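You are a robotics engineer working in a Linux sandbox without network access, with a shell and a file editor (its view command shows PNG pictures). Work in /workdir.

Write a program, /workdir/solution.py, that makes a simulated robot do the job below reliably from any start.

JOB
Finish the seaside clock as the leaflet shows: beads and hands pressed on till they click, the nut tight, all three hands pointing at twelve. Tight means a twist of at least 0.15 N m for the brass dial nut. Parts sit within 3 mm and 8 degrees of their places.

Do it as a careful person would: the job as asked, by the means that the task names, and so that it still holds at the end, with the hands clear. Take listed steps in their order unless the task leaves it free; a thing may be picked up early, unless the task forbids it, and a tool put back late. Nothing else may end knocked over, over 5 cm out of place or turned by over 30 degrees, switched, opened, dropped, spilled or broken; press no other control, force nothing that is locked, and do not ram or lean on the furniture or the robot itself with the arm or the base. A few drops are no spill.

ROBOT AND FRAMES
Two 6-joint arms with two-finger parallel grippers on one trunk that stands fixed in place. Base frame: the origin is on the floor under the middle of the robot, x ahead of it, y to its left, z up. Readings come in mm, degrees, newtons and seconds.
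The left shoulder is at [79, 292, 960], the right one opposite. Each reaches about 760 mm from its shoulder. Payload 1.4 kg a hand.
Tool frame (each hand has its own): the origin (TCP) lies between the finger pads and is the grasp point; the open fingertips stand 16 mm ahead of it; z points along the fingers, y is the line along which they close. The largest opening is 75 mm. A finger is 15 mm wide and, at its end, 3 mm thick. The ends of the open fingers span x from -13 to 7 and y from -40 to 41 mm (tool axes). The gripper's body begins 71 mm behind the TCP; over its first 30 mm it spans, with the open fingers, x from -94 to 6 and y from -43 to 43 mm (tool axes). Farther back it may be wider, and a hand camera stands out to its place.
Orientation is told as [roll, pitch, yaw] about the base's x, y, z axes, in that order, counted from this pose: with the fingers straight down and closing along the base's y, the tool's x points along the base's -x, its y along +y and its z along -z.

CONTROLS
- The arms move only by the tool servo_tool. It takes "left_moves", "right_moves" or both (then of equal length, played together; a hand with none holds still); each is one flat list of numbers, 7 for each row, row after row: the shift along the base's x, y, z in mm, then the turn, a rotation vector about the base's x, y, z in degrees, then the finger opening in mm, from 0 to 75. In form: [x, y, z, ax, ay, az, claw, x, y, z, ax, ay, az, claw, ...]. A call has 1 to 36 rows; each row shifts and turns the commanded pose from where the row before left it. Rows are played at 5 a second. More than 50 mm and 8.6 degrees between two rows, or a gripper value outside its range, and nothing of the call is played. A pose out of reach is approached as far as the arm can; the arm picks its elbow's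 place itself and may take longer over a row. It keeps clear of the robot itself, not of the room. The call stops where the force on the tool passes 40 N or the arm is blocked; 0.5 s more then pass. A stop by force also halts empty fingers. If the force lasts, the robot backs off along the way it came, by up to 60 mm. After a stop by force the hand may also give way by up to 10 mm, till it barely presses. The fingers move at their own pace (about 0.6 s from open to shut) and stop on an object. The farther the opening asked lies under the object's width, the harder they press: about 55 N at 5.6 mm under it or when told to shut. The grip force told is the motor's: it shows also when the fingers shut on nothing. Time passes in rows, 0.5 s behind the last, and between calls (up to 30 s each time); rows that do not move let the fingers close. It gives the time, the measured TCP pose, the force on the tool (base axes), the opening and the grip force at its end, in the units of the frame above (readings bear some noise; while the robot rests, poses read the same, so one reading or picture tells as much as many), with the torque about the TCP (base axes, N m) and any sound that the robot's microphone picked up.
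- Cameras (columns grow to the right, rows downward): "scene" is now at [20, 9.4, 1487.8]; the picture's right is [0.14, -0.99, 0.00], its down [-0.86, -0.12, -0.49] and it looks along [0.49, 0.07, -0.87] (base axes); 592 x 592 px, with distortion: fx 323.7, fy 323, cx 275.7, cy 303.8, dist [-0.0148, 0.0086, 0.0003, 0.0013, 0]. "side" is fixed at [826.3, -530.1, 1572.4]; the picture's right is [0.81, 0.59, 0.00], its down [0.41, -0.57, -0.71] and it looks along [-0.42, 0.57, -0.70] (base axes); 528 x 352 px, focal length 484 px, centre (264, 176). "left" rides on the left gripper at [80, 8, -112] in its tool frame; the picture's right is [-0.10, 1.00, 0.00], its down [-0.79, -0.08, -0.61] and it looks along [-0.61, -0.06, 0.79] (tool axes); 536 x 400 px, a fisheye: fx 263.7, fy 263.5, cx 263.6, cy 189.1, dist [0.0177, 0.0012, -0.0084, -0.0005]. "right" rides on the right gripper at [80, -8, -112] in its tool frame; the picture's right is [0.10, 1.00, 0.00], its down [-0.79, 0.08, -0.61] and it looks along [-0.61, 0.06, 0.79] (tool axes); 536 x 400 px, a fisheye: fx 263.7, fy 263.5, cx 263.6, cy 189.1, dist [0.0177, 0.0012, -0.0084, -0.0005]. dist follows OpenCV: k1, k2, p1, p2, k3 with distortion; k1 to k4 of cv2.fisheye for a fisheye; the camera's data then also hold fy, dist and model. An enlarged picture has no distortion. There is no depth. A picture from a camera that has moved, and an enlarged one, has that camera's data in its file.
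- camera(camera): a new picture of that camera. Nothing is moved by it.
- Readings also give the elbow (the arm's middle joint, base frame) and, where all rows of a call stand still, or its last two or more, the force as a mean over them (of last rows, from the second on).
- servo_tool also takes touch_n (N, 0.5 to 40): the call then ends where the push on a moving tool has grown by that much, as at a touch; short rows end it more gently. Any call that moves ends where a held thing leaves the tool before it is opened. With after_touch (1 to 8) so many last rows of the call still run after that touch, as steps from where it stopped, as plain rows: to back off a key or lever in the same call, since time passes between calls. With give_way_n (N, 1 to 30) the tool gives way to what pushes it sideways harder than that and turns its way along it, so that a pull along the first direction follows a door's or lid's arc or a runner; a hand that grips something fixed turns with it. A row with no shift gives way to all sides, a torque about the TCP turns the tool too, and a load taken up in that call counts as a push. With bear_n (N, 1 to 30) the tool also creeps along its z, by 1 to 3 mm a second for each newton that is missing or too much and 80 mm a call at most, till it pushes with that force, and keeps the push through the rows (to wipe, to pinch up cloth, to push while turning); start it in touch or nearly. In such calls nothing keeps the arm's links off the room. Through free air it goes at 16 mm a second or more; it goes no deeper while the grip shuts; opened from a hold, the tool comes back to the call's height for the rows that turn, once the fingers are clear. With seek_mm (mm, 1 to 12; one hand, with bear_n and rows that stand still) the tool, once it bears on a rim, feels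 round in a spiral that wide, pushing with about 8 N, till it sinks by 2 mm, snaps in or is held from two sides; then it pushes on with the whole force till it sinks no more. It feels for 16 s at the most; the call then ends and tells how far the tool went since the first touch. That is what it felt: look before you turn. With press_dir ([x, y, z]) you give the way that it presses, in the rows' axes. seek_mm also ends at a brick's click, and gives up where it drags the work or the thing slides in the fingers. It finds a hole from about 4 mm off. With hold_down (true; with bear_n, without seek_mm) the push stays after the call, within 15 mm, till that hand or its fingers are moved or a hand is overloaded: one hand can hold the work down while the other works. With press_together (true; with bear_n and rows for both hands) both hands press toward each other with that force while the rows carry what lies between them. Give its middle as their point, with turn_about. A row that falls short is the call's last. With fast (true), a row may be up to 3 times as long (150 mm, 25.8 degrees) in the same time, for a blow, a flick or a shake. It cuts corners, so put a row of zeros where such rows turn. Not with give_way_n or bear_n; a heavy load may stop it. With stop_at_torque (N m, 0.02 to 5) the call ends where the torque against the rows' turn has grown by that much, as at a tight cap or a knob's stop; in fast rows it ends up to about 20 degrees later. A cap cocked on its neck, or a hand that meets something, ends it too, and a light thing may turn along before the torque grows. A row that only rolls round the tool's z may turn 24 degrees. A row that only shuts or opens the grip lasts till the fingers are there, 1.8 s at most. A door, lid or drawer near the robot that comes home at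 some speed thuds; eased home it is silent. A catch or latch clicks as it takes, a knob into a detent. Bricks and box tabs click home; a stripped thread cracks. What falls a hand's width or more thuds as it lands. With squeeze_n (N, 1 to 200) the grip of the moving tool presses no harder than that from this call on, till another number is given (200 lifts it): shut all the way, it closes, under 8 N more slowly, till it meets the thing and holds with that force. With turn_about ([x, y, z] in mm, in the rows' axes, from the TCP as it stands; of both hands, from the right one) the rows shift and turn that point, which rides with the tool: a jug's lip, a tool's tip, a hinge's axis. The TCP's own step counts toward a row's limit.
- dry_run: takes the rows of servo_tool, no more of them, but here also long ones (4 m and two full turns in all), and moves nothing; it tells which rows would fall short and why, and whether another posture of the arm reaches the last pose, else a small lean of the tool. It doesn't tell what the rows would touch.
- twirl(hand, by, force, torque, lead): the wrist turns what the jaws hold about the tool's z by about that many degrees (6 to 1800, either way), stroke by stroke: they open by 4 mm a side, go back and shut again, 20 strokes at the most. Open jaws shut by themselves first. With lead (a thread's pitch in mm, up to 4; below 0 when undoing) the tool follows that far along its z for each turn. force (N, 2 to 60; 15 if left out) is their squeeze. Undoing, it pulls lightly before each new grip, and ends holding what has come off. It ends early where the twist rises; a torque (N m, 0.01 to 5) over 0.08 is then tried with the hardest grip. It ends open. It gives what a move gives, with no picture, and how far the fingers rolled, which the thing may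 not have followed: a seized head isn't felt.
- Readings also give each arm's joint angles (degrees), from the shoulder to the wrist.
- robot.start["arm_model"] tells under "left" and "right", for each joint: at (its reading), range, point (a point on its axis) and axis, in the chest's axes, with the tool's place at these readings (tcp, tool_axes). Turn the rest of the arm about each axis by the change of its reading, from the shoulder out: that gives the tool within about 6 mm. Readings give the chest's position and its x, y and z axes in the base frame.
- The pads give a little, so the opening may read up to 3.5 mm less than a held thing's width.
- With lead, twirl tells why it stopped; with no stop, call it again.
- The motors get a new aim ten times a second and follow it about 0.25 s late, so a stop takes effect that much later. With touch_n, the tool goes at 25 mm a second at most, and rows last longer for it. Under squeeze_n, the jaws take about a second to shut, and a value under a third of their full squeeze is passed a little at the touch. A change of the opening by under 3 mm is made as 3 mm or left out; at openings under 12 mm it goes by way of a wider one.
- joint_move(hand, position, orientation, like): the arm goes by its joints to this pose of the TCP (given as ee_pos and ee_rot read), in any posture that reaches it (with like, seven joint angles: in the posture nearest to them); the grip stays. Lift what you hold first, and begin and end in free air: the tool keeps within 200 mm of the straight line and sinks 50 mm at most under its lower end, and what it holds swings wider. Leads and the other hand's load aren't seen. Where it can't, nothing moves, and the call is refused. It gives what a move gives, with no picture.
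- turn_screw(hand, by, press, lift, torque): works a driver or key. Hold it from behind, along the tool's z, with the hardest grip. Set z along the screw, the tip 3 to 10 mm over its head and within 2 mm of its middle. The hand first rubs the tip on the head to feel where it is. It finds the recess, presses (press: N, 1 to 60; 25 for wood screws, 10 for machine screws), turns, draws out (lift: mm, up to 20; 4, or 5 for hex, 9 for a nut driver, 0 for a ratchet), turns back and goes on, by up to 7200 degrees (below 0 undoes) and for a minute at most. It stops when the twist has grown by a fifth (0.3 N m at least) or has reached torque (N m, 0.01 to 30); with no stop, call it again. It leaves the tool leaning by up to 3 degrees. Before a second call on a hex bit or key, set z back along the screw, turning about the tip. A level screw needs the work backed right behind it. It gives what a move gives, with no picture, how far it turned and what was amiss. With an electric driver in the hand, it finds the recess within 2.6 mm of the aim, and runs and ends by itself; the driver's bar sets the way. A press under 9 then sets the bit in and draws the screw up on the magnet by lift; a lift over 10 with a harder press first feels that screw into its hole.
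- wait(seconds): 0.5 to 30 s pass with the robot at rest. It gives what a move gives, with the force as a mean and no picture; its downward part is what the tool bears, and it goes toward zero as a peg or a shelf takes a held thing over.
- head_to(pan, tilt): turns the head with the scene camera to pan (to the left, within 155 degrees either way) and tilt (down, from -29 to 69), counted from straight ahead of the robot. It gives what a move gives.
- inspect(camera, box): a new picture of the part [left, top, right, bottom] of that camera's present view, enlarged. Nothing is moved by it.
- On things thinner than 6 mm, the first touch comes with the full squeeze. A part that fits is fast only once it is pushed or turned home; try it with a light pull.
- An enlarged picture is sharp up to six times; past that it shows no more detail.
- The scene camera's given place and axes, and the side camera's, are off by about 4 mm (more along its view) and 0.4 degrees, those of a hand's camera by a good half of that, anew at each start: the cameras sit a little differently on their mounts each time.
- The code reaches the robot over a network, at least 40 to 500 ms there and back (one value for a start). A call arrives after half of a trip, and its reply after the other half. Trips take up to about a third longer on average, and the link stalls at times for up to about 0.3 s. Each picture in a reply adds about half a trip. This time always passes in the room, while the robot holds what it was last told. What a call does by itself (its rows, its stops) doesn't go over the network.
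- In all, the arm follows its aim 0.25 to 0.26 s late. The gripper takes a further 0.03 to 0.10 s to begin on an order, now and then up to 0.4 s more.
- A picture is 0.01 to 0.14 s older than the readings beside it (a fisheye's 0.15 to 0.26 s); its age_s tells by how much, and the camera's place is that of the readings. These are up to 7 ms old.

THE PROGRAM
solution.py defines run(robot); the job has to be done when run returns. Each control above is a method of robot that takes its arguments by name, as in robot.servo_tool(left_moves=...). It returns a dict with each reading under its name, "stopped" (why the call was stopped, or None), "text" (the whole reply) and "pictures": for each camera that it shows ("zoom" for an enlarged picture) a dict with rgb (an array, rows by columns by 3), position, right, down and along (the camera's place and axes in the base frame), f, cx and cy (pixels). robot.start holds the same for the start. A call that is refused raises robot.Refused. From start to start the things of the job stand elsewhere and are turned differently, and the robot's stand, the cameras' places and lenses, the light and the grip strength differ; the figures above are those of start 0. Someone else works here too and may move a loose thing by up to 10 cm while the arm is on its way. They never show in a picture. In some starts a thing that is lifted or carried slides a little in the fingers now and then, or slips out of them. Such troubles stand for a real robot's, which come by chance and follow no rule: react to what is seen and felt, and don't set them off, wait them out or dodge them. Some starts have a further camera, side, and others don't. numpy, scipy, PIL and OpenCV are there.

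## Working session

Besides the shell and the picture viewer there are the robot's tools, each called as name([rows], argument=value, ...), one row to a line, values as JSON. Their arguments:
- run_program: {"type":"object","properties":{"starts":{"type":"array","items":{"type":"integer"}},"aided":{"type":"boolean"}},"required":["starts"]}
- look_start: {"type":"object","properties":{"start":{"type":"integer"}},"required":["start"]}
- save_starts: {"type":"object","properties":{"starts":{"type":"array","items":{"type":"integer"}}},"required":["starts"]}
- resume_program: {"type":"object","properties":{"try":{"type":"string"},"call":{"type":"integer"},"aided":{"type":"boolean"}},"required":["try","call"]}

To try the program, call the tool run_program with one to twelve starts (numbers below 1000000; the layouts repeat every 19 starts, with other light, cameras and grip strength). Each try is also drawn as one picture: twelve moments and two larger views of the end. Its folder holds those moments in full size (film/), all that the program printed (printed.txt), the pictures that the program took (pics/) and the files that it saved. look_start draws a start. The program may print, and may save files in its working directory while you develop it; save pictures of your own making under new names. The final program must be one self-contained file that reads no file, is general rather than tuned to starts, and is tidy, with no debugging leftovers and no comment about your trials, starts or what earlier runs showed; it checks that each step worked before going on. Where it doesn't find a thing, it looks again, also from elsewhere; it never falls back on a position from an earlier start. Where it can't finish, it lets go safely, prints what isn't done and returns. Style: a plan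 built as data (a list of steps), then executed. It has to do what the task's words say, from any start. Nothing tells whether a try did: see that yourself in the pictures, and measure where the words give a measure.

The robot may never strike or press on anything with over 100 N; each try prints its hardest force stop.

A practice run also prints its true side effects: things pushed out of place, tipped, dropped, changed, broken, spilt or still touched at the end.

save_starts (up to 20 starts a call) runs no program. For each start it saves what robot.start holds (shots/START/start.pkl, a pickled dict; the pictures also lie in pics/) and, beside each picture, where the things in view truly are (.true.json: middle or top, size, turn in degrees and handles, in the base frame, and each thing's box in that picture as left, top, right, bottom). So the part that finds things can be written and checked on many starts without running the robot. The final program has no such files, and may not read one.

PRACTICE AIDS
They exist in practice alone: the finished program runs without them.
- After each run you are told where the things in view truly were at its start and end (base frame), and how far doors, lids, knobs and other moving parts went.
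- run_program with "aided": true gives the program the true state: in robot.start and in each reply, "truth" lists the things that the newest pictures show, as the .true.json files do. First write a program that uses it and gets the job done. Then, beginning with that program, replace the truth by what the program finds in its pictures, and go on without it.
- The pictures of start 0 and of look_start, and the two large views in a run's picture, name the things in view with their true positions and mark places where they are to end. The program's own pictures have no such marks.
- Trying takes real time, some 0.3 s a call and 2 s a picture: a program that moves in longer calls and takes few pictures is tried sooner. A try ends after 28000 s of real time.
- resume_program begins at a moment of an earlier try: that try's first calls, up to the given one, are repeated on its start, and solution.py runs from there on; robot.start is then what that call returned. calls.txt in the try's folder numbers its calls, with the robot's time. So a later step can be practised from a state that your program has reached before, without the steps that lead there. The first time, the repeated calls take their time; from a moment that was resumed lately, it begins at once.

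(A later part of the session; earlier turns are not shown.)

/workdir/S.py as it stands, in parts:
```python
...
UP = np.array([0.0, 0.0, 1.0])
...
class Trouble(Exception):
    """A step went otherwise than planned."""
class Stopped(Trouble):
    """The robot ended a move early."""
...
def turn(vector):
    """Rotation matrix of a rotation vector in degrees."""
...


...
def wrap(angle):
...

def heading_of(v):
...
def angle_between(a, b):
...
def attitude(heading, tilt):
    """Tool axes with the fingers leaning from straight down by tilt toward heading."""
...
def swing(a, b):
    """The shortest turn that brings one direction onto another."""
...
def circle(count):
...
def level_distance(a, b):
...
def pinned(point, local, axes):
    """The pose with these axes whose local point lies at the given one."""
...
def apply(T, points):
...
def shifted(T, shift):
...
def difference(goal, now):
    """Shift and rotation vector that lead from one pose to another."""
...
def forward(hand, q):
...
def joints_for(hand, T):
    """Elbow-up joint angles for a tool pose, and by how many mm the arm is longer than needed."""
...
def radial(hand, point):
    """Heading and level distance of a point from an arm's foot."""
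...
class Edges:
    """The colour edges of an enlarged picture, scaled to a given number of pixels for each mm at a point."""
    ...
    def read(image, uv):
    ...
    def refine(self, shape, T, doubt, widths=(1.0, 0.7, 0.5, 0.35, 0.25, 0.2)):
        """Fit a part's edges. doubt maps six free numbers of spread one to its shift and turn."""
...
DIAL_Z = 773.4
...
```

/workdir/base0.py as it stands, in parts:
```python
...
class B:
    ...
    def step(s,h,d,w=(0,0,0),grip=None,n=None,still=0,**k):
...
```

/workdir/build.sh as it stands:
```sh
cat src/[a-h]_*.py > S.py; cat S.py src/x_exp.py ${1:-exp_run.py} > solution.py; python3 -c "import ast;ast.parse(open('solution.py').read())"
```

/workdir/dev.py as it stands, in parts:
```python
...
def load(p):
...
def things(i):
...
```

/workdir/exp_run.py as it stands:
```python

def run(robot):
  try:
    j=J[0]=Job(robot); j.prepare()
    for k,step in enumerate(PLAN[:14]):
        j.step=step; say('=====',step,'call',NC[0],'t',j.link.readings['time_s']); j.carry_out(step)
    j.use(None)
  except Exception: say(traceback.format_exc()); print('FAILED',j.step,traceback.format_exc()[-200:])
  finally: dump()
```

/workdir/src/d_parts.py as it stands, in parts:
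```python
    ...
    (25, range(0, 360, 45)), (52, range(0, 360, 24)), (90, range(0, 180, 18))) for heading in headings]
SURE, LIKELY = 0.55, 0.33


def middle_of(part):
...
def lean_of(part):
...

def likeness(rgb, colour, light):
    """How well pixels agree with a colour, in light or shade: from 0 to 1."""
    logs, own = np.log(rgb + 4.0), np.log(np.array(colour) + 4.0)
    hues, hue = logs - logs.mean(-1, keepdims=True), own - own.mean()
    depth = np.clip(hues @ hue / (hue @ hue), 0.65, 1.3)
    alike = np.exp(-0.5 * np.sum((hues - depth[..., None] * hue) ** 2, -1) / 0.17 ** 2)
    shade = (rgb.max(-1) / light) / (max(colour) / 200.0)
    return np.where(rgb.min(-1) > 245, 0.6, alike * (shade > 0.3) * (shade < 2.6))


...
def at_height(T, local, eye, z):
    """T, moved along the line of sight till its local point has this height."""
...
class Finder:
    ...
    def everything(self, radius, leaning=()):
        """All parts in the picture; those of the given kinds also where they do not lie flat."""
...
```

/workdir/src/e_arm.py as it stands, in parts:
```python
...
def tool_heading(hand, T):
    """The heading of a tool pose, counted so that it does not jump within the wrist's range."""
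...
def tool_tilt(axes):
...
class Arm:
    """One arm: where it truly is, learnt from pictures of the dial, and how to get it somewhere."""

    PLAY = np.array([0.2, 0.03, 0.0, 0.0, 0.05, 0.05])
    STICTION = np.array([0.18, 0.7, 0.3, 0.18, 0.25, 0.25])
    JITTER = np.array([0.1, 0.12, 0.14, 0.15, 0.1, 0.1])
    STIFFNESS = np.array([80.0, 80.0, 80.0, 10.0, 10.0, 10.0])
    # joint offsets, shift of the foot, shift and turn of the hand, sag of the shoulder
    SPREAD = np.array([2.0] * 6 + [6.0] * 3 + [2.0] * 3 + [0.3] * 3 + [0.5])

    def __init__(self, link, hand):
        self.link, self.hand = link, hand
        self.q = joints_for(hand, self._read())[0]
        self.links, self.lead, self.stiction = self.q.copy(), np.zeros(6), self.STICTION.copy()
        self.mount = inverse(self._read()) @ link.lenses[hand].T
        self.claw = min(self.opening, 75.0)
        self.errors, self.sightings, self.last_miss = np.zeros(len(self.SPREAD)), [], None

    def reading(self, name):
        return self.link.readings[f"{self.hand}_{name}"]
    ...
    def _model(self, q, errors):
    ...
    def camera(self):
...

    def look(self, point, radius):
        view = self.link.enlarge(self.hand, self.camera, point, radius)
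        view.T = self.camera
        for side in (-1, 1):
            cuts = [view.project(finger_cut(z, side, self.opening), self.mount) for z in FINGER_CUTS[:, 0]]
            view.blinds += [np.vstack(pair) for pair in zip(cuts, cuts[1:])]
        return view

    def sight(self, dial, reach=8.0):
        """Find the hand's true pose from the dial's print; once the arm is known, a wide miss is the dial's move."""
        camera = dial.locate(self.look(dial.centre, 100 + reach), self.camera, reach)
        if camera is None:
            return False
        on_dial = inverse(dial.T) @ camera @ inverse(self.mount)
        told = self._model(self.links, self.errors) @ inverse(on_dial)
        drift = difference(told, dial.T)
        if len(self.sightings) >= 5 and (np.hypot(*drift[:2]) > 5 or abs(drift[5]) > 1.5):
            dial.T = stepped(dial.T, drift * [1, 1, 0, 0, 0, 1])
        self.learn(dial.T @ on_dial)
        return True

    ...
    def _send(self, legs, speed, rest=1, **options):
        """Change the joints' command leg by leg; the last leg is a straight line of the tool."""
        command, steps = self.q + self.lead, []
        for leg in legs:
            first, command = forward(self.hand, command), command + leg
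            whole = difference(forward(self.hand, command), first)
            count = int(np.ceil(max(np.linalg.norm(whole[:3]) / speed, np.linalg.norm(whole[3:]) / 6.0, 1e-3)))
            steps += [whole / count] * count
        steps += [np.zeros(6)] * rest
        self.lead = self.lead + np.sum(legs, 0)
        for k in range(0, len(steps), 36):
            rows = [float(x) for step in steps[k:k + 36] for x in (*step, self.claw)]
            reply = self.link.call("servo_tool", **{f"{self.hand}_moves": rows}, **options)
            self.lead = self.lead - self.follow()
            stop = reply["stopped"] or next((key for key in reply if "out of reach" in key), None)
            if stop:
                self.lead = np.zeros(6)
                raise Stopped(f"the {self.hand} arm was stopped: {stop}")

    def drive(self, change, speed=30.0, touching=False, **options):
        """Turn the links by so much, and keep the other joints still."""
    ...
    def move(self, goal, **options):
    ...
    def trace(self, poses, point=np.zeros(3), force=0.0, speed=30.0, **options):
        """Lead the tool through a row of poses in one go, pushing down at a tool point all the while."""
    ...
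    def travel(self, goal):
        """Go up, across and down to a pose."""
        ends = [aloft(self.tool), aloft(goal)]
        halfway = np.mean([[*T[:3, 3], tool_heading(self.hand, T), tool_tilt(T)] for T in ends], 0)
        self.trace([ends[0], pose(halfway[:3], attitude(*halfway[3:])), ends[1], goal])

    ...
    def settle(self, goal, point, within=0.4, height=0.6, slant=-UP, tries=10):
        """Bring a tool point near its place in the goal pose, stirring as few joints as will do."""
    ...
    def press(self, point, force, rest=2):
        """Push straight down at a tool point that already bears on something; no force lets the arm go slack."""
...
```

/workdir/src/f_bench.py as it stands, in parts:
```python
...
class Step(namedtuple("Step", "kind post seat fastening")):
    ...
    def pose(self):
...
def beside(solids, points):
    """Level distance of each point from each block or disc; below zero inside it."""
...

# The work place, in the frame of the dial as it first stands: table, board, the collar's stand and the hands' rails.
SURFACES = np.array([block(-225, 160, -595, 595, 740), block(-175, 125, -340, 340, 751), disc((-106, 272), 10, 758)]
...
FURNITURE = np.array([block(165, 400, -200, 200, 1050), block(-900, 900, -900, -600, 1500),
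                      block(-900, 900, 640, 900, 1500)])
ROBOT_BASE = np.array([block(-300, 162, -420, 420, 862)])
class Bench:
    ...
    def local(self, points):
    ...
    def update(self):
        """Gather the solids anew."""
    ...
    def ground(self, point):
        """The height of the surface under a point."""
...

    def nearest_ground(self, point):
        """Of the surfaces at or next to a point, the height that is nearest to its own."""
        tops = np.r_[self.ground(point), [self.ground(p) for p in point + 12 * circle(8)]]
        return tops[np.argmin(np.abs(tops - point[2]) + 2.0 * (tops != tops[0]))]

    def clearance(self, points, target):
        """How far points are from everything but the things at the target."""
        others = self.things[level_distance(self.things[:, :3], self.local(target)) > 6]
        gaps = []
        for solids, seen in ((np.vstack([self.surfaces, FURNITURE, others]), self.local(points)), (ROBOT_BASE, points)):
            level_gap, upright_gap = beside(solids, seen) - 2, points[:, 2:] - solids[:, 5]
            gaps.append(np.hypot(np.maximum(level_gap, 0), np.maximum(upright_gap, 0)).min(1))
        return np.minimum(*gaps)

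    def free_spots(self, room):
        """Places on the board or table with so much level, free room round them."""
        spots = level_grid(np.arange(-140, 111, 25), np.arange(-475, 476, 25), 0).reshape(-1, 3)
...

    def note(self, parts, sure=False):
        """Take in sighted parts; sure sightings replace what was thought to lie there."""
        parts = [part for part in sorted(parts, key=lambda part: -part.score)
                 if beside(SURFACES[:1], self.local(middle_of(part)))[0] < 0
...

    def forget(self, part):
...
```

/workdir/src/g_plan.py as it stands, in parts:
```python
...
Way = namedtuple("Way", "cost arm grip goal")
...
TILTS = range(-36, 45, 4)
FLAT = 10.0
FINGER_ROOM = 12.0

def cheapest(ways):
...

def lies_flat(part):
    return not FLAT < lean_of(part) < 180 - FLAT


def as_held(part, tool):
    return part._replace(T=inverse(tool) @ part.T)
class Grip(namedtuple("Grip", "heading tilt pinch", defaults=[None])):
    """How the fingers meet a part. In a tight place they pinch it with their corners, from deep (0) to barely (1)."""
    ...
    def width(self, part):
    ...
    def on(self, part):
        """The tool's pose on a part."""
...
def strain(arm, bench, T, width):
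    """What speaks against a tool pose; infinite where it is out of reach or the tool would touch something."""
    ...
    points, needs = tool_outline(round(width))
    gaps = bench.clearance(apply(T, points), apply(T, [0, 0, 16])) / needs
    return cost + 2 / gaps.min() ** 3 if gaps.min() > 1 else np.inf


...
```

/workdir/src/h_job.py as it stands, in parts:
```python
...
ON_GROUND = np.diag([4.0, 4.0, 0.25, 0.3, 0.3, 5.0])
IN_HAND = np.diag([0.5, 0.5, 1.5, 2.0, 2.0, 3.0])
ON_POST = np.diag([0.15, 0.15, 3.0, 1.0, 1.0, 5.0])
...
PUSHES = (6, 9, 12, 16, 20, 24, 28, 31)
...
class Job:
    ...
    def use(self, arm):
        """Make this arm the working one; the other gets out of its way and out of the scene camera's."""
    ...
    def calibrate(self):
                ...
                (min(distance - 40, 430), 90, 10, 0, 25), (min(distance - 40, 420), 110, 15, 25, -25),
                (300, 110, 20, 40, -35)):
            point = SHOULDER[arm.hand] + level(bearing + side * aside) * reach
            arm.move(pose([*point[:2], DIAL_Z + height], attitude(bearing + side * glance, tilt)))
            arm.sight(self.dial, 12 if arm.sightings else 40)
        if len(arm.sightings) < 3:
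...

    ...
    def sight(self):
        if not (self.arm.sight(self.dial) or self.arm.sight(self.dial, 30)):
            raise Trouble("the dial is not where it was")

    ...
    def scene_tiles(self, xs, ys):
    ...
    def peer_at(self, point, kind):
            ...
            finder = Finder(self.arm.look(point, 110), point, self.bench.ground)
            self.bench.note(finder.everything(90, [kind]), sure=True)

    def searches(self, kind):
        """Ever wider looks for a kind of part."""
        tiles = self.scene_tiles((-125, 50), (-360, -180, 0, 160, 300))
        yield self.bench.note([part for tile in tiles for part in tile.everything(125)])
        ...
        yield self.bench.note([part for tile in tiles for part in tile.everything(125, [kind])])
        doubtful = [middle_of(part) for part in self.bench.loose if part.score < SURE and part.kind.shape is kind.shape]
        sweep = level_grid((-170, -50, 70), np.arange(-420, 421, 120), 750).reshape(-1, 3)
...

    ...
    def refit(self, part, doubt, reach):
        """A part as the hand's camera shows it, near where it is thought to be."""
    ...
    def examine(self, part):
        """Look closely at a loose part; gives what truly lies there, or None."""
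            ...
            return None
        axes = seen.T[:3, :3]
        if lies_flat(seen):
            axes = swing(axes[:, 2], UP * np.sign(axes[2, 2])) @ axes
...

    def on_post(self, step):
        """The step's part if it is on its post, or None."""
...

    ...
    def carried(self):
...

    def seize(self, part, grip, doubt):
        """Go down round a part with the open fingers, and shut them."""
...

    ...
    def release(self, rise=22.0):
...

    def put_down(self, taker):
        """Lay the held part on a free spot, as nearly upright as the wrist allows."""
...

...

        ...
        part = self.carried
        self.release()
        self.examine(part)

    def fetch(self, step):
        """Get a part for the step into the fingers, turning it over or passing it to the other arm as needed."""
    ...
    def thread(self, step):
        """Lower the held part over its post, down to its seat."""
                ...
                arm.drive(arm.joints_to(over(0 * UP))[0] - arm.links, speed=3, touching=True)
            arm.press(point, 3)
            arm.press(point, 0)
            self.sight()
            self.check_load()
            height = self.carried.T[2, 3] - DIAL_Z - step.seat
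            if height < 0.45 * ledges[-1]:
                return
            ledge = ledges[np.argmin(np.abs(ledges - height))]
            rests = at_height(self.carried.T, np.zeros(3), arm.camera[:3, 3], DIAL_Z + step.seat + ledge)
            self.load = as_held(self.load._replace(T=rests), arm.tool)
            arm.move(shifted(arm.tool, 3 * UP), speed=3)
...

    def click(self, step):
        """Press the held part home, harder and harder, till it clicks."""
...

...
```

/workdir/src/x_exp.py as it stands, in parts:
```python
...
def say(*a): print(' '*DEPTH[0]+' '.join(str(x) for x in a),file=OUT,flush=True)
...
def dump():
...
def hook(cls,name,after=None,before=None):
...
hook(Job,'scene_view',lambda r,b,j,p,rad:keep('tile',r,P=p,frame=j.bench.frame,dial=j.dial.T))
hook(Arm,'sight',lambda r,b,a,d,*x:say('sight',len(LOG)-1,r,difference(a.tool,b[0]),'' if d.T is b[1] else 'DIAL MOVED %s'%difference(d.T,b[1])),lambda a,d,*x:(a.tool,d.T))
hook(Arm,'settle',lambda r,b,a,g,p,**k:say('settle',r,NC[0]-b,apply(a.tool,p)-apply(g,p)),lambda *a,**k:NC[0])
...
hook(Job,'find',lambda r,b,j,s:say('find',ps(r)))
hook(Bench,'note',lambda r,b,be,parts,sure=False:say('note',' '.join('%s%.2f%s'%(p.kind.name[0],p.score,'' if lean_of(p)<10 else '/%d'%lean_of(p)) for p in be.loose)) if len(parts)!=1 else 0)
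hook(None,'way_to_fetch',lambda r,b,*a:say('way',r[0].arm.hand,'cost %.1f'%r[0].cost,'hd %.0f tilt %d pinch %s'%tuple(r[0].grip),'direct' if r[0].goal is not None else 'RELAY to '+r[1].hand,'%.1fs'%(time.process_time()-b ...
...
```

```bash
cd /workdir && python3 - <<'E'
p='src/e_arm.py'; s=open(p).read()
s=s.replace("[2.0] * 6 + [6.0] * 3 +","[2.0] * 6 + [10.0, 10.0, 4.0] +")
s=s.replace("pose(halfway[:3], attitude(*halfway[3:]))","pose(halfway[:3], attitude(halfway[3], max(halfway[4], 0)))")
s=s.replace('''    def look(self, point, radius):''','''    def correct(self, shift):
        """Take in that the tool is by so much beside where it was thought to be."""
        T = shifted(self.tool, shift)
        self.last_miss = T[:3, 3], difference(T, self._model(self.links, self.errors))

    def look(self, point, radius):''')
s=s.replace("np.zeros(len(self.SPREAD)), [], None\n","np.zeros(len(self.SPREAD)), [], None\n        self.unreached = []\n")
s=s.replace('''        self.trace([ends[0], pose(halfway[:3], attitude(halfway[3], max(halfway[4], 0))), ends[1], goal])
''','''        try:
            self.trace([ends[0], pose(halfway[:3], attitude(halfway[3], max(halfway[4], 0))), ends[1], goal])
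        except Stopped:
            self.unreached.append(goal)
            raise
''')
s=s.replace('''            if stop:
                self.lead = np.zeros(6)
                raise Stopped(f"the {self.hand} arm was stopped: {stop}")''','''            if stop:
                self.lead = np.zeros(6)
                if "left the tool" in stop:
                    raise Trouble(f"the part slipped from the {self.hand} hand")
                raise Stopped(f"the {self.hand} arm was stopped: {stop}")''')
s=s.replace("len(self.sightings) >= 5 and","settled and").replace("def sight(self, dial, reach=8.0):","def sight(self, dial, reach, settled=True):")
open(p,'w').write(s)

p='src/f_bench.py'; s=open(p).read()
a=s.index('    def clearance('); b=s.index('    def free_spots')
s=s[:a]+'''    def clearance(self, points, target):
        """How far points are from everything but the things at the target."""
        others = self.things[level_distance(self.things[:, :3], self.local(target)) > 7]
        return clearance(np.vstack([self.surfaces, FURNITURE, others]), self.local(points))

'''+s[b:]
s=s.replace('''# The work place, in''','''def clearance(solids, points):
    """How far points are from the nearest solid, which is taken to be a little wider than it is."""
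    return np.hypot(np.maximum(beside(solids, points) - 2, 0), np.maximum(points[:, 2:] - solids[:, 5], 0)).min(1)


# The work place, in''')
a=s.index('    def nearest_ground('); b=s.index('    def clearance(self')
s=s[:a]+'''    def rested(self, part, eye):
        """A sighted part, moved along the line of sight onto the likeliest surface, and levelled if it lies flat."""
        shape, axes, middle = part.kind.shape, part.T[:3, :3], middle_of(part)
        if lies_flat(part):
            axes = swing(axes[:, 2], UP * np.sign(axes[2, 2])) @ axes
        drop, choices = shape.hub.drop(axes), []
        for top in {self.ground(point) for point in [middle, *(middle + 14 * circle(8))]}:
            T = at_height(pinned(middle, shape.middle, axes), shape.middle, eye, top + drop)
            borne = self.ground(apply(T, shape.middle)) == top or not lies_flat(part)
            choices.append((abs(top + drop - middle[2]) + 12 * (not borne), T))
        return part._replace(T=min(choices, key=lambda choice: choice[0])[1])

'''+s[b:]
s=s.replace('''    def note(self, parts, sure=False):
        """Take in sighted parts; sure sightings replace what was thought to lie there."""
        parts = [part for part''','''    def note(self, parts, eye, sure=False):
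        """Take in sighted parts; sure sightings replace what was thought to lie there."""
        parts = [self.rested(part, eye) for part''')
open(p,'w').write(s)

p='src/g_plan.py'; s=open(p).read()
flat='''def lies_flat(part):
    return not FLAT < lean_of(part) < 180 - FLAT


'''
s=s.replace(flat,'').replace("FLAT = 10.0\n","")
s=s.replace('''    gaps = bench.clearance(apply(T, points), apply(T, [0, 0, 16])) / needs
    return cost + 2 / gaps.min() ** 3 if gaps.min() > 1 else np.inf
''','''    gap = np.min([bench.clearance(apply(T, points), apply(T, [0, 0, 16])),
                  clearance(ROBOT_BASE, apply(T, points) - arm.errors[6:9]),
                  clearance(ROBOT_BASE, apply(forward(arm.hand, q), points))] / needs)
    cost += sum(30 * np.exp(-np.sum((difference(T, goal) / [20, 20, 60, 8, 8, 8]) ** 2)) for goal in arm.unreached)
    return cost + 3 / gap ** 2 if gap > 1 else np.inf
''')
open(p,'w').write(s)
p='src/d_parts.py'; s=open(p).read()
s=s.replace("def likeness(",flat+"def likeness(").replace("SURE, LIKELY = 0.55, 0.33\n","SURE, LIKELY = 0.55, 0.33\nFLAT = 12.0\n")
open(p,'w').write(s)

p='src/h_job.py'; s=open(p).read()
s=s.replace("(300, 110, 20, 40, -35)):","(300, 110, 20, 40, -35), (335, 80, -28, 0, 0)):").replace("arm.sight(self.dial, 12 if arm.sightings else 40)","arm.sight(self.dial, 14 if arm.sightings else 40, settled=False)")
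s=s.replace("self.arm.sight(self.dial) or","self.arm.sight(self.dial, 8) or")
s=s.replace("self.bench.note(finder.everything(90, [kind]), sure=True)","self.bench.note(finder.everything(90, [kind]), finder.view.eye, sure=True)")
a=s.index("        tiles = self.scene_tiles((-125, 50), (-360"); b=s.index("        doubtful =")
s=s[:a]+'''        for ys in ((-360, -180, 0, 160, 300), (-520, 480)):
            tiles = self.scene_tiles((-125, 50), ys)
            for leaning in ([], [kind]):
                parts = [part for tile in tiles for part in tile.everything(125, leaning)]
                yield self.bench.note(parts, tiles[0].view.eye)
'''+s[b:]
a=s.index("        axes = seen.T[:3, :3]\n"); b=s.index("    def on_post")
s=s[:a]+'''        self.bench.note([seen], finder.view.eye, sure=True)
        rested = self.bench.rested(seen, finder.view.eye)
        sized = Edges(finder.view, middle, 8).refine(shape.hub, rested.T, BY_SIZE, (0.7, 0.5, 0.35, 0.35, 0.25, 0.25))
        error = apply(sized, shape.middle)[2] - middle_of(rested)[2]
        error -= np.clip(error, -1.2, 1.2)
        self.arm.correct(-error * UP)
        return rested._replace(T=at_height(shifted(rested.T, -error * UP), shape.middle, self.arm.camera[:3, 3],
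                                           middle_of(rested)[2]))

'''+s[b:]
s=s.replace("IN_HAND =","BY_SIZE = np.diag([8.0, 8.0, 8.0, 0.3, 0.3, 5.0])\nIN_HAND =")
a=s.index("    def seize("); b=s.index("    def put_down")
s=s[:a]+'''    def shut_on(self, part, grip):
        if abs(self.arm.grip(0, rows=2) + 1.5 - grip.width(part)) > 3.5:
            raise Trouble(f"the fingers did not shut on the {part.kind.name}")
        self.load = as_held(part, self.arm.tool)

    def pick(self, part, grip):
        """Take up a loose part; tells whether it lay as it was thought to."""
        arm = self.arm
        arm.claw = min(grip.width(part) + 2.5 * FINGER_ROOM, 75.0)
        arm.travel(shifted(grip.on(part), 28 * UP))
        expected, part = part, self.examine(part)
        if part is None or part.kind is not expected.kind or not alike(part, expected):
            return False
        arm.claw = grip.width(part) + FINGER_ROOM
        arm.move(shifted(grip.on(part), 16 * UP), speed=10)
        arm.move(shifted(grip.on(part), 2 * UP), speed=6)
        for _ in range(4):
            arm.settle(grip.on(part), grip.point, within=0.9, height=0.7, tries=4)
            part = self.refit(part, ON_GROUND, 5)
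            if part.score < 0.2:
                raise Trouble(f"the {part.kind.name} is not between the fingers")
            miss = apply(arm.tool, grip.point) - apply(grip.on(part), grip.point)
            if np.hypot(*miss[:2]) < 2 and abs(miss[2]) < 1.2:
                break
        self.shut_on(part, grip)
        self.load = as_held(self.refit(part, ON_GROUND, 3), arm.tool)
        self.bench.forget(part)
        arm.move(shifted(arm.tool, 14 * UP), speed=5)
        return True

    def let_go(self):
        self.load = None
        self.arm.grip(min(self.arm.opening + FINGER_ROOM, 75.0), rows=2)

    def withdraw(self):
        self.arm.move(shifted(self.arm.tool, 22 * UP), speed=8)

'''+s[b:]
s=s.replace("        self.release()\n        self.examine(part)","        self.let_go()\n        self.withdraw()\n        self.examine(part)")
s=s.replace('''            arm.press(point, 3)
            arm.press(point, 0)
''','''            arm.press(point, 3)
''').replace('''            if height < 0.45 * ledges[-1]:
                return''','''            arm.press(point, 0)
            if height < 0.5 * ledges[-1] or self.clicked:
                return''')
s=s.replace('''            ledge = ledges[np.argmin(np.abs(ledges - height))]
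            rests = at_height(self.carried.T, np.zeros(3), arm.camera[:3, 3], DIAL_Z + step.seat + ledge)
''','''            ledge, T = ledges[np.argmin(np.abs(ledges - height))], self.carried.T
            rests = at_height(T, np.zeros(3), arm.camera[:3, 3], T[2, 3] + ledge - height)
''')
a=s.index("    def click(")
s=s[:a]+'''    # Making fast

    @property
    def clicked(self):
        return "snap" in self.link.heard

    def take_again(self, part, grip):
        """Shut the fingers on a part that is on its post."""
        self.arm.settle(grip.on(part), grip.point, within=1.0, height=0.8, tries=6)
        self.shut_on(part, grip)

    def turned(self, angles):
        """The tool's pose, turned about the arbor by each of these angles."""
        axis = self.dial.centre
        return [pinned(axis, axis, turn([0, 0, angle])) @ self.arm.tool for angle in angles]

    def click(self, step):
        """Point the part at twelve if it has a blade, and press it home, harder and harder, till it clicks."""
        arm = self.arm
        for _ in range(5):
            part = self.seated(step)
            askew = 0.0 if part.kind.shape.round else wrap(heading_of(part.T[:3, 0]) - self.dial.heading)
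            if self.clicked and abs(askew) < 3:
                return
            self.take_again(part, Grip(tool_heading(arm.hand, arm.tool), tool_tilt(arm.tool)))
            point = self.load.T[:3, 3]
            if abs(askew) > 2.5:
                arm.trace(self.turned(np.linspace(0, -askew, int(abs(askew) / 2) + 2)[1:]))
            else:
                for force in itertools.takewhile(lambda _: not self.clicked, PUSHES):
                    arm.press(point, force)
                arm.press(point, 0)
            self.let_go()
        raise Trouble(f"the {step.kind.name} did not click")

    def seated(self, step):
        part = self.on_post(step)
        if part is None or part.T[2, 3] - DIAL_Z > step.seat + 2.2:
            raise Trouble(f"the {step.kind.name} does not sit on {step.post.name}")
        return part

    def screw(self, step):
        """Turn the nut down, stroke by stroke, till it is tight."""
        part = self.seated(step)
        way = widest_stroke(self.arms, self.bench, part)
        self.use(way.arm)
        arm, grip, sweep = way.arm, way.grip, way.goal
        arm.claw = grip.width(part) + FINGER_ROOM
        arm.travel(shifted(grip.on(part), 4 * UP))
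        say('STROKE', arm.hand, grip, sweep)
        def tq(tag): say('TQ',tag,'hd %.1f'%tool_heading(arm.hand, arm.tool),arm.reading('wrist_torque'),arm.reading('force'),arm.lead,arm.opening)
        for _ in range(45):
            self.take_again(self.seated(step), grip)
            point = self.load.T[:3, 3]
            poses = self.turned(-np.arange(3, sweep + 1, 3))
            arm.press(point, 10); tq('start')
            try:
                for k in range(0,len(poses),20):
                    arm.trace(poses[k:k+20], point, 10, stop_at_torque=0.3); tq('leg')
            except Stopped:
                tq('stop'); arm.grip(0,rows=3); tq('rest'); self.sight(); arm.press(point,10); tq('pressed')
                for T in self.turned(-np.arange(2,31,2)):
                    arm.trace([T],point,10); tq('more')
                    if abs(arm.reading('wrist_torque')[2])>1.0: break
                self.sight(); arm.press(point,0); self.let_go()
                if self.seated(step).T[2,3]-DIAL_Z<7: return
            arm.press(point, 0)
            if self.load: self.let_go()
            headings = np.linspace(tool_heading(arm.hand, arm.tool), grip.heading, 12)
            arm.trace([shifted(grip._replace(heading=heading).on(part), 2 * UP) for heading in headings])
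        raise Trouble("the nut does not get tight")

    def carry_out(self, step):
        self.link.heard = ""
        self.fetch(step)
        self.thread(step)
        self.let_go()
        if step.fastening:
            getattr(self, step.fastening)(step)
        self.withdraw()
        self.bench.fitted.append(as_held(self.seated(step), self.dial.T))
        self.bench.update()
'''
open(p,'w').write(s)

p='src/d_parts.py'; s=open(p).read()
s=s.replace("def likeness(",'''def alike(part, other):
    """Whether two parts lie the same way."""
    axes = (2,) if part.kind.shape.round else (0, 2)
    return lies_flat(part) == lies_flat(other) and all(angle_between(part.T[:3, k], other.T[:3, k]) < 20 for k in axes)


def likeness(''')
open(p,'w').write(s)
open('src/g_plan.py','a').write('''

def widest_stroke(arms, bench, part):
    """The grip from which a seated part can be turned farthest clockwise; the goal is that angle."""
    ways = []
    for arm, tilt in itertools.product(arms, range(0, 41, 5)):
        outward, half = radial(arm.hand, middle_of(part))[0], 0
        while half < 80 and all(strain(arm, bench, Grip(outward + side * (half + 10), tilt).on(part),
                                       2 * part.kind.shape.radius) < 4.5 for side in (-1, 1)):
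            half += 10
        if half:
            ways.append(Way(tilt - half, arm, Grip(outward + half, tilt), 2 * half))
    if not ways:
        raise Trouble(f"the {part.kind.name} is out of reach")
    return cheapest(ways)
''')
p='src/x_exp.py'; s=open(p).read()
s=s.replace("be,parts,sure=False","be,parts,eye,sure=False")
s+='''hook(Arm,'correct',lambda r,b,a,sh:say('correct',sh[2].round(1)) if sh[2] else 0)
hook(Job,'calibrate',lambda r,b,j:say('errors',j.arm.hand,j.arm.errors,'dial',j.dial.centre))
'''
open(p,'w').write(s)
E
sed -i 's/PLAN\[:14\]/PLAN[12:]/' exp_run.py; sh build.sh
```

```text
(no output)
```

run_program(starts=[0,5,6])

```text
start 0: the program crashed; ended at 29 s after 21 calls; force stops 0; side effects: none; picture: runs/016_start0/film.png
truly, at the start (base frame, mm): white dial collar middle [273.0, 404.0, 761.0], turned -82.0 degrees; red flower bead middle [407.0, -160.0, 757.0], turned -82.0 degrees; pink flower bead middle [355.0, -27.0, 757.0], turned -65.0 degrees; white flower bead middle [456.0, -44.0, 757.0], turned -82.0 degrees; yellow flower bead middle [302.0, -253.0, 746.0], turned 39.0 degrees; white flower bead middle [392.0, -53.0, 757.0], turned -82.0 degrees; pink flower bead middle [505.0, -87.0, 757.0], turned -175.0 degrees; yellow flower bead middle [522.0, -8.0, 757.0], turned 152.0 degrees; pink flower bead middle [385.0, -119.0, 757.0], turned 171.0 degrees; white flower bead middle [319.0, -129.0, 757.0], turned -80.0 degrees; yellow flower bead middle [286.0, -76.0, 757.0], turned 147.0 degrees; white flower bead middle [451.0, -212.0, 746.0], turned 70.0 degrees; pink flower bead middle [385.0, 0.0, 757.0], turned -82.0 degrees; brass dial nut middle [257.0, 253.0, 755.0], turned 163.0 degrees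; hour hand middle [382.0, 444.0, 762.0], turned -82.0 degrees; minute hand middle [402.0, 381.0, 762.0], turned -82.0 degrees
truly, at the end (base frame, mm): white dial collar middle [273.0, 404.0, 761.0], turned -82.0 degrees; red flower bead middle [407.0, -160.0, 757.0], turned -82.0 degrees; pink flower bead middle [355.0, -27.0, 757.0], turned -65.0 degrees; white flower bead middle [456.0, -44.0, 757.0], turned -82.0 degrees; yellow flower bead middle [302.0, -253.0, 746.0], turned 39.0 degrees; white flower bead middle [392.0, -53.0, 757.0], turned -82.0 degrees; pink flower bead middle [505.0, -87.0, 757.0], turned -175.0 degrees; yellow flower bead middle [522.0, -8.0, 757.0], turned 152.0 degrees; pink flower bead middle [385.0, -119.0, 757.0], turned 171.0 degrees; white flower bead middle [319.0, -129.0, 757.0], turned -80.0 degrees; yellow flower bead middle [286.0, -76.0, 757.0], turned 147.0 degrees; white flower bead middle [451.0, -212.0, 746.0], turned 70.0 degrees; pink flower bead middle [385.0, 0.0, 757.0], turned -82.0 degrees; brass dial nut middle [257.0, 253.0, 755.0], turned 163.0 degrees; hour hand middle [382.0, 444.0, 762.0], turned -82.0 degrees; minute hand middle [402.0, 381.0, 762.0], turned -82.0 degrees
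Traceback (most recent call last):
  File "solution.py", line 1787, in run
    j=J[0]=Job(robot); j.prepare()
                       ~~~~~~~~~^^
  File "solution.py", line 1377, in prepare
    self.calibrate()
    ~~~~~~~~~~~~~~^^
  File "solution.py", line 1747, in g
    try: r=f(*a,**k)
           ~^^^^^^^^
  File "solution.py", line 1419, in calibrate
    arm.sight(self.dial, 14 if arm.sightings else 40, settled=False)
    ~~~~~~~~~^^^^^^^^^^^^^^^^^^^^^^^^^^^^^^^^^^^^^^^^^^^^^^^^^^^^^^^
  File "solution.py", line 1745, in g
    b=before(*a,**k) if before else None
      ~~~~~~^^^^^^^^
TypeError: <lambda>() got an unexpected keyword argument 'settled'

During handling of the above exception, another exception occurred:

Traceback (most recent call last):
  File "solution.py", line 1791, in run
    except Exception: say(traceback.format_exc()); print('FAILED',j.step,traceback.format_exc()[-200:])
                                                                  ^^^^^^
AttributeError: 'Job' object has no attribute 'step'

start 5: the program crashed; ended at 29 s after 19 calls; force stops 0; side effects: none; picture: runs/016_start5/film.png
truly, at the start (base frame, mm): white dial collar middle [451.0, 222.0, 761.0], turned -90.0 degrees; red flower bead middle [488.0, -369.0, 757.0], turned -2.0 degrees; pink flower bead middle [366.0, -223.0, 746.0], turned 100.0 degrees; white flower bead middle [619.0, -250.0, 757.0], turned -5.0 degrees; yellow flower bead middle [464.0, -436.0, 746.0], turned 108.0 degrees; white flower bead middle [504.0, -247.0, 757.0], turned -90.0 degrees; pink flower bead middle [527.0, -341.0, 757.0], turned 167.0 degrees; yellow flower bead middle [547.0, -180.0, 757.0], turned 35.0 degrees; pink flower bead middle [491.0, -327.0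, 757.0], turned 26.0 degrees; white flower bead middle [419.0, -352.0, 757.0], turned -123.0 degrees; yellow flower bead middle [439.0, -247.0, 757.0], turned -90.0 degrees; white flower bead middle [598.0, -420.0, 746.0], turned 96.0 degrees; pink flower bead middle [508.0, -211.0, 757.0], turned 11.0 degrees; brass dial nut middle [388.0, 51.0, 755.0], turned 173.0 degrees; hour hand middle [565.0, 246.0, 762.0], turned -90.0 degrees; minute hand middle [575.0, 181.0, 762.0], turned -90.0 degrees
truly, at the end (base frame, mm): white dial collar middle [451.0, 222.0, 761.0], turned -90.0 degrees; red flower bead middle [488.0, -369.0, 757.0], turned -2.0 degrees; pink flower bead middle [366.0, -223.0, 746.0], turned 100.0 degrees; white flower bead middle [619.0, -250.0, 757.0], turned -5.0 degrees; yellow flower bead middle [464.0, -436.0, 746.0], turned 108.0 degrees; white flower bead middle [504.0, -247.0, 757.0], turned -90.0 degrees; pink flower bead middle [527.0, -341.0, 757.0], turned 167.0 degrees; yellow flower bead middle [547.0, -180.0, 757.0], turned 35.0 degrees; pink flower bead middle [491.0, -327.0, 757.0], turned 26.0 degrees; white flower bead middle [419.0, -352.0, 757.0], turned -123.0 degrees; yellow flower bead middle [439.0, -247.0, 757.0], turned -90.0 degrees; white flower bead middle [598.0, -420.0, 746.0], turned 96.0 degrees; pink flower bead middle [508.0, -211.0, 757.0], turned 11.0 degrees; brass dial nut middle [388.0, 51.0, 755.0], turned 173.0 degrees; hour hand middle [565.0, 246.0, 762.0], turned -90.0 degrees; minute hand middle [575.0, 181.0, 762.0], turned -90.0 degrees
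Traceback (most recent call last):
  File "solution.py", line 1787, in run
    j=J[0]=Job(robot); j.prepare()
                       ~~~~~~~~~^^
  File "solution.py", line 1377, in prepare
    self.calibrate()
    ~~~~~~~~~~~~~~^^
  File "solution.py", line 1747, in g
    try: r=f(*a,**k)
           ~^^^^^^^^
  File "solution.py", line 1419, in calibrate
    arm.sight(self.dial, 14 if arm.sightings else 40, settled=False)
    ~~~~~~~~~^^^^^^^^^^^^^^^^^^^^^^^^^^^^^^^^^^^^^^^^^^^^^^^^^^^^^^^
  File "solution.py", line 1745, in g
    b=before(*a,**k) if before else None
      ~~~~~~^^^^^^^^
TypeError: <lambda>() got an unexpected keyword argument 'settled'

During handling of the above exception, another exception occurred:

Traceback (most recent call last):
  File "solution.py", line 1791, in run
    except Exception: say(traceback.format_exc()); print('FAILED',j.step,traceback.format_exc()[-200:])
                                                                  ^^^^^^
AttributeError: 'Job' object has no attribute 'step'

start 6: the program crashed; ended at 28 s after 19 calls; force stops 0; side effects: none; picture: runs/016_start6/film.png
truly, at the start (base frame, mm): white dial collar middle [416.0, 283.0, 761.0], turned -91.0 degrees; red flower bead middle [445.0, -340.0, 746.0], turned -54.0 degrees; pink flower bead middle [341.0, -143.0, 757.0], turned 122.0 degrees; white flower bead middle [583.0, -168.0, 757.0], turned 175.0 degrees; yellow flower bead middle [359.0, -325.0, 757.0], turned 26.0 degrees; white flower bead middle [435.0, -177.0, 757.0], turned -83.0 degrees; pink flower bead middle [570.0, -269.0, 757.0], turned 13.0 degrees; yellow flower bead middle [578.0, -114.0, 757.0], turned 89.0 degrees; pink flower bead middle [484.0, -255.0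, 757.0], turned -158.0 degrees; white flower bead middle [377.0, -248.0, 757.0], turned -171.0 degrees; yellow flower bead middle [394.0, -186.0, 757.0], turned -91.0 degrees; white flower bead middle [550.0, -310.0, 757.0], turned -178.0 degrees; pink flower bead middle [461.0, -133.0, 757.0], turned -91.0 degrees; brass dial nut middle [345.0, 76.0, 755.0], turned -176.0 degrees; hour hand middle [530.0, 305.0, 762.0], turned -91.0 degrees; minute hand middle [539.0, 240.0, 762.0], turned -91.0 degrees
truly, at the end (base frame, mm): white dial collar middle [416.0, 283.0, 761.0], turned -91.0 degrees; red flower bead middle [445.0, -340.0, 746.0], turned -54.0 degrees; pink flower bead middle [341.0, -143.0, 757.0], turned 122.0 degrees; white flower bead middle [583.0, -168.0, 757.0], turned 175.0 degrees; yellow flower bead middle [359.0, -325.0, 757.0], turned 26.0 degrees; white flower bead middle [435.0, -177.0, 757.0], turned -83.0 degrees; pink flower bead middle [570.0, -269.0, 757.0], turned 13.0 degrees; yellow flower bead middle [578.0, -114.0, 757.0], turned 89.0 degrees; pink flower bead middle [484.0, -255.0, 757.0], turned -158.0 degrees; white flower bead middle [377.0, -248.0, 757.0], turned -171.0 degrees; yellow flower bead middle [394.0, -186.0, 757.0], turned -91.0 degrees; white flower bead middle [550.0, -310.0, 757.0], turned -178.0 degrees; pink flower bead middle [461.0, -133.0, 757.0], turned -91.0 degrees; brass dial nut middle [345.0, 76.0, 755.0], turned -176.0 degrees; hour hand middle [530.0, 305.0, 762.0], turned -91.0 degrees; minute hand middle [539.0, 240.0, 762.0], turned -91.0 degrees
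Traceback (most recent call last):
  File "solution.py", line 1787, in run
    j=J[0]=Job(robot); j.prepare()
                       ~~~~~~~~~^^
  File "solution.py", line 1377, in prepare
    self.calibrate()
    ~~~~~~~~~~~~~~^^
  File "solution.py", line 1747, in g
    try: r=f(*a,**k)
           ~^^^^^^^^
  File "solution.py", line 1419, in calibrate
    arm.sight(self.dial, 14 if arm.sightings else 40, settled=False)
    ~~~~~~~~~^^^^^^^^^^^^^^^^^^^^^^^^^^^^^^^^^^^^^^^^^^^^^^^^^^^^^^^
  File "solution.py", line 1745, in g
    b=before(*a,**k) if before else None
      ~~~~~~^^^^^^^^
TypeError: <lambda>() got an unexpected keyword argument 'settled'

During handling of the above exception, another exception occurred:

Traceback (most recent call last):
  File "solution.py", line 1791, in run
    except Exception: say(traceback.format_exc()); print('FAILED',j.step,traceback.format_exc()[-200:])
                                                                  ^^^^^^
AttributeError: 'Job' object has no attribute 'step'
```

```bash
cd /workdir && sed -i "s/lambda r,b,a,d,\*x:say('sight'/lambda r,b,a,d,*x,**k:say('sight'/; s/lambda a,d,\*x:(a.tool,d.T)/lambda a,d,*x,**k:(a.tool,d.T)/" src/x_exp.py && sed -i 's/j.prepare()/j.step=None; j.prepare()/' exp_run.py && sh build.sh; python3 -m pyflakes S.py 2>&1 | head
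```

```text
python3.13: No module named pyflakes
```

run_program(starts=[0])

```text
start 0: the program ran to its end; ended at 73 s after 46 calls; force stops 0; side effects: none; picture: runs/017_start0/film.png
truly, at the start (base frame, mm): white dial collar middle [273.0, 404.0, 761.0], turned -82.0 degrees; red flower bead middle [407.0, -160.0, 757.0], turned -82.0 degrees; pink flower bead middle [355.0, -27.0, 757.0], turned -65.0 degrees; white flower bead middle [456.0, -44.0, 757.0], turned -82.0 degrees; yellow flower bead middle [302.0, -253.0, 746.0], turned 39.0 degrees; white flower bead middle [392.0, -53.0, 757.0], turned -82.0 degrees; pink flower bead middle [505.0, -87.0, 757.0], turned -175.0 degrees; yellow flower bead middle [522.0, -8.0, 757.0], turned 152.0 degrees; pink flower bead middle [385.0, -119.0, 757.0], turned 171.0 degrees; white flower bead middle [319.0, -129.0, 757.0], turned -80.0 degrees; yellow flower bead middle [286.0, -76.0, 757.0], turned 147.0 degrees; white flower bead middle [451.0, -212.0, 746.0], turned 70.0 degrees; pink flower bead middle [385.0, 0.0, 757.0], turned -82.0 degrees; brass dial nut middle [257.0, 253.0, 755.0], turned 163.0 degrees; hour hand middle [382.0, 444.0, 762.0], turned -82.0 degrees; minute hand middle [402.0, 381.0, 762.0], turned -82.0 degrees
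truly, at the end (base frame, mm): white dial collar middle [273.0, 404.0, 761.0], turned -82.0 degrees; red flower bead middle [407.0, -160.0, 757.0], turned -82.0 degrees; pink flower bead middle [355.0, -27.0, 757.0], turned -65.0 degrees; white flower bead middle [456.0, -44.0, 757.0], turned -82.0 degrees; yellow flower bead middle [302.0, -253.0, 746.0], turned 39.0 degrees; white flower bead middle [392.0, -53.0, 757.0], turned -82.0 degrees; pink flower bead middle [505.0, -87.0, 757.0], turned -175.0 degrees; yellow flower bead middle [522.0, -8.0, 757.0], turned 152.0 degrees; pink flower bead middle [385.0, -119.0, 757.0], turned 171.0 degrees; white flower bead middle [319.0, -129.0, 757.0], turned -80.0 degrees; yellow flower bead middle [286.0, -76.0, 757.0], turned 147.0 degrees; white flower bead middle [451.0, -212.0, 746.0], turned 70.0 degrees; pink flower bead middle [385.0, 0.0, 757.0], turned -82.0 degrees; brass dial nut middle [257.0, 253.0, 755.0], turned 163.0 degrees; hour hand middle [382.0, 444.0, 762.0], turned -82.0 degrees; minute hand middle [402.0, 381.0, 762.0], turned -82.0 degrees
FAILED None solution.py", line 930, in _send
    raise Stopped(f"the {self.hand} arm was stopped: {stop}")
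<run_path>.Stopped: the right arm was stopped: right hand out of reach, approached as far as the arm can
```

```bash
cd /workdir && head -13 runs/017_start0/log.txt; python3 -c "
from S import *
for r,h,t in ((335,80,-28),(310,65,-28),(330,65,-20),(480,110,15),(430,90,10)): print(joints_for('left',pose([60+r,300,DIAL_Z+h],attitude(0,t))))"
```

```text
 sight 8 True [-1.   6.2 -1.9  3.5  1.6  0.1] 
 sight 9 True [ 0.1  0.7 -2.7  0.   0.1  0.2] 
 sight 10 True [ 0.3 -0.4  1.4 -0.  -0.2  0.1] 
 sight 11 True [ 0.  -1.1  0.5 -0.2  0.1  0.1] 
 sight 12 True [ 0.7 -0.4 -0.7 -0.1 -0.1  0.1] 
 sight 13 True [ 1.3 -0.3 -2.6  0.2 -0.6 -0.1] 
errors left [-0.5  0.2  1.3  1.5  2.4  0.2  9.5 -2.3  1.5 -1.6 -0.1 -1.9 -0.2 -0.2 -0.  -0.3] dial [412.5 151.4 773.4]
 sight 14 True [-2.   4.7 -2.1 -0.8 -2.6  0.7] 
 sight 15 True [-0.7 -1.   1.5  0.2 -0.1  0.1] 
 sight 16 True [ 1.2 -0.2  0.6  0.1 -0.1 -0.3] 
 sight 17 True [ 1.4  0.5  2.5  0.7 -0.1 -0.1] 
 sight 18 True [-0.7  0.2  0.7  0.4 -0.3 -0.1] 
Traceback (most recent call last):
(array([ 0.        , 56.99432716, 60.26805064, 90.73762219,  0.        ,
        0.        ]), np.float64(41.91342066311387))
(array([ 0.        , 51.76849099, 73.73958735, 82.49192166,  0.        ,
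        0.        ]), np.float64(69.07666328184263))
(array([ 0.        , 48.17583252, 75.73420941, 76.08995807,  0.        ,
        0.        ]), np.float64(73.63288422185957))
(array([ 0.        , 45.62181547, 62.17173812, 57.20644641,  0.        ,
        0.        ]), np.float64(45.36264979372925))
(array([ 0.        , 38.96692763, 77.9876424 , 53.04542997,  0.        ,
        0.        ]), np.float64(78.94139304268515))
```

```bash
cd /workdir && sed -i 's/(335, 80, -28, 0, 0)/(325, 65, -22, 0, 0)/' src/h_job.py && cat >> src/x_exp.py <<'E'
SIGHTS=[]
hook(Arm,'learn',lambda r,b,a,T:(SIGHTS.append((a.hand,a.links.copy(),T,a.lead.copy())),pickle.dump(SIGHTS,open('sights.pkl','wb'))))
E
sh build.sh
```

```text
(no output)
```

run_program(starts=[0,5])

```text
start 0: the program ran to its end; ended at 172 s after 121 calls; force stops 0; side effects: none; picture: runs/018_start0/film.png
truly, at the start (base frame, mm): white dial collar middle [273.0, 404.0, 761.0], turned -82.0 degrees; red flower bead middle [407.0, -160.0, 757.0], turned -82.0 degrees; pink flower bead middle [355.0, -27.0, 757.0], turned -65.0 degrees; white flower bead middle [456.0, -44.0, 757.0], turned -82.0 degrees; yellow flower bead middle [302.0, -253.0, 746.0], turned 39.0 degrees; white flower bead middle [392.0, -53.0, 757.0], turned -82.0 degrees; pink flower bead middle [505.0, -87.0, 757.0], turned -175.0 degrees; yellow flower bead middle [522.0, -8.0, 757.0], turned 152.0 degrees; pink flower bead middle [385.0, -119.0, 757.0], turned 171.0 degrees; white flower bead middle [319.0, -129.0, 757.0], turned -80.0 degrees; yellow flower bead middle [286.0, -76.0, 757.0], turned 147.0 degrees; white flower bead middle [451.0, -212.0, 746.0], turned 70.0 degrees; pink flower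 bead middle [385.0, 0.0, 757.0], turned -82.0 degrees; brass dial nut middle [257.0, 253.0, 755.0], turned 163.0 degrees; hour hand middle [382.0, 444.0, 762.0], turned -82.0 degrees; minute hand middle [402.0, 381.0, 762.0], turned -82.0 degrees
truly, at the end (base frame, mm): white dial collar middle [415.0, 151.0, 776.0], turned -162.0 degrees; red flower bead middle [407.0, -160.0, 757.0], turned -82.0 degrees; pink flower bead middle [355.0, -27.0, 757.0], turned -65.0 degrees; white flower bead middle [456.0, -44.0, 757.0], turned -82.0 degrees; yellow flower bead middle [302.0, -253.0, 746.0], turned 39.0 degrees; white flower bead middle [392.0, -53.0, 757.0], turned -82.0 degrees; pink flower bead middle [505.0, -87.0, 757.0], turned -175.0 degrees; yellow flower bead middle [522.0, -8.0, 757.0], turned 152.0 degrees; pink flower bead middle [385.0, -119.0, 757.0], turned 171.0 degrees; white flower bead middle [319.0, -129.0, 757.0], turned -80.0 degrees; yellow flower bead middle [286.0, -76.0, 757.0], turned 147.0 degrees; white flower bead middle [451.0, -212.0, 746.0], turned 70.0 degrees; pink flower bead middle [384.0, 0.0, 757.0], turned -82.0 degrees; brass dial nut middle [414.0, 151.0, 788.0], turned 178.0 degrees; hour hand middle [382.0, 444.0, 762.0], turned -82.0 degrees; minute hand middle [402.0, 381.0, 762.0], turned -82.0 degrees
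FAILED the nut on the arbor          ~~~~~~~~~~~^^^^^^
  File "solution.py", line 1685, in seated
    raise Trouble(f"the {step.kind.name} does not sit on {step.post.name}")
<run_path>.Trouble: the nut does not sit on the arbor

start 5: the program ran to its end; ended at 948 s after 589 calls; force stops 0; side effects: ck second is still touched; picture: runs/018_start5/film.png
truly, at the start (base frame, mm): white dial collar middle [451.0, 222.0, 761.0], turned -90.0 degrees; red flower bead middle [488.0, -369.0, 757.0], turned -2.0 degrees; pink flower bead middle [366.0, -223.0, 746.0], turned 100.0 degrees; white flower bead middle [619.0, -250.0, 757.0], turned -5.0 degrees; yellow flower bead middle [464.0, -436.0, 746.0], turned 108.0 degrees; white flower bead middle [504.0, -247.0, 757.0], turned -90.0 degrees; pink flower bead middle [527.0, -341.0, 757.0], turned 167.0 degrees; yellow flower bead middle [547.0, -180.0, 757.0], turned 35.0 degrees; pink flower bead middle [491.0, -327.0, 757.0], turned 26.0 degrees; white flower bead middle [419.0, -352.0, 757.0], turned -123.0 degrees; yellow flower bead middle [439.0, -247.0, 757.0], turned -90.0 degrees; white flower bead middle [598.0, -420.0, 746.0], turned 96.0 degrees; pink flower bead middle [508.0, -211.0, 757.0], turned 11.0 degrees; brass dial nut middle [388.0, 51.0, 755.0], turned 173.0 degrees; hour hand middle [565.0, 246.0, 762.0], turned -90.0 degrees; minute hand middle [575.0, 181.0, 762.0], turned -90.0 degrees
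truly, at the end (base frame, mm): white dial collar middle [552.0, -51.0, 776.0], turned -89.0 degrees; red flower bead middle [488.0, -369.0, 757.0], turned -2.0 degrees; pink flower bead middle [366.0, -223.0, 746.0], turned 100.0 degrees; white flower bead middle [619.0, -250.0, 757.0], turned -5.0 degrees; yellow flower bead middle [464.0, -436.0, 746.0], turned 108.0 degrees; white flower bead middle [504.0, -248.0, 757.0], turned -90.0 degrees; pink flower bead middle [527.0, -341.0, 757.0], turned 167.0 degrees; yellow flower bead middle [547.0, -180.0, 757.0], turned 35.0 degrees; pink flower bead middle [491.0, -327.0, 757.0], turned 26.0 degrees; white flower bead middle [419.0, -352.0, 757.0], turned -123.0 degrees; yellow flower bead middle [439.0, -247.0, 757.0], turned -90.0 degrees; white flower bead middle [598.0, -420.0, 746.0], turned 96.0 degrees; pink flower bead middle [508.0, -212.0, 757.0], turned 11.0 degrees; brass dial nut middle [552.0, -50.0, 783.0], turned 135.0 degrees; hour hand middle [571.0, -52.0, 790.0], turned -95.0 degrees; minute hand middle [582.0, -50.0, 797.0], turned -90.0 degrees
FAILED the second hand on the arbor ~~~~~~~^^
  File "solution.py", line 1535, in check_load
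    raise Trouble(f"the {seen.kind.name} is not in the fingers as it was")
<run_path>.Trouble: the second hand is not in the fingers as it was
```

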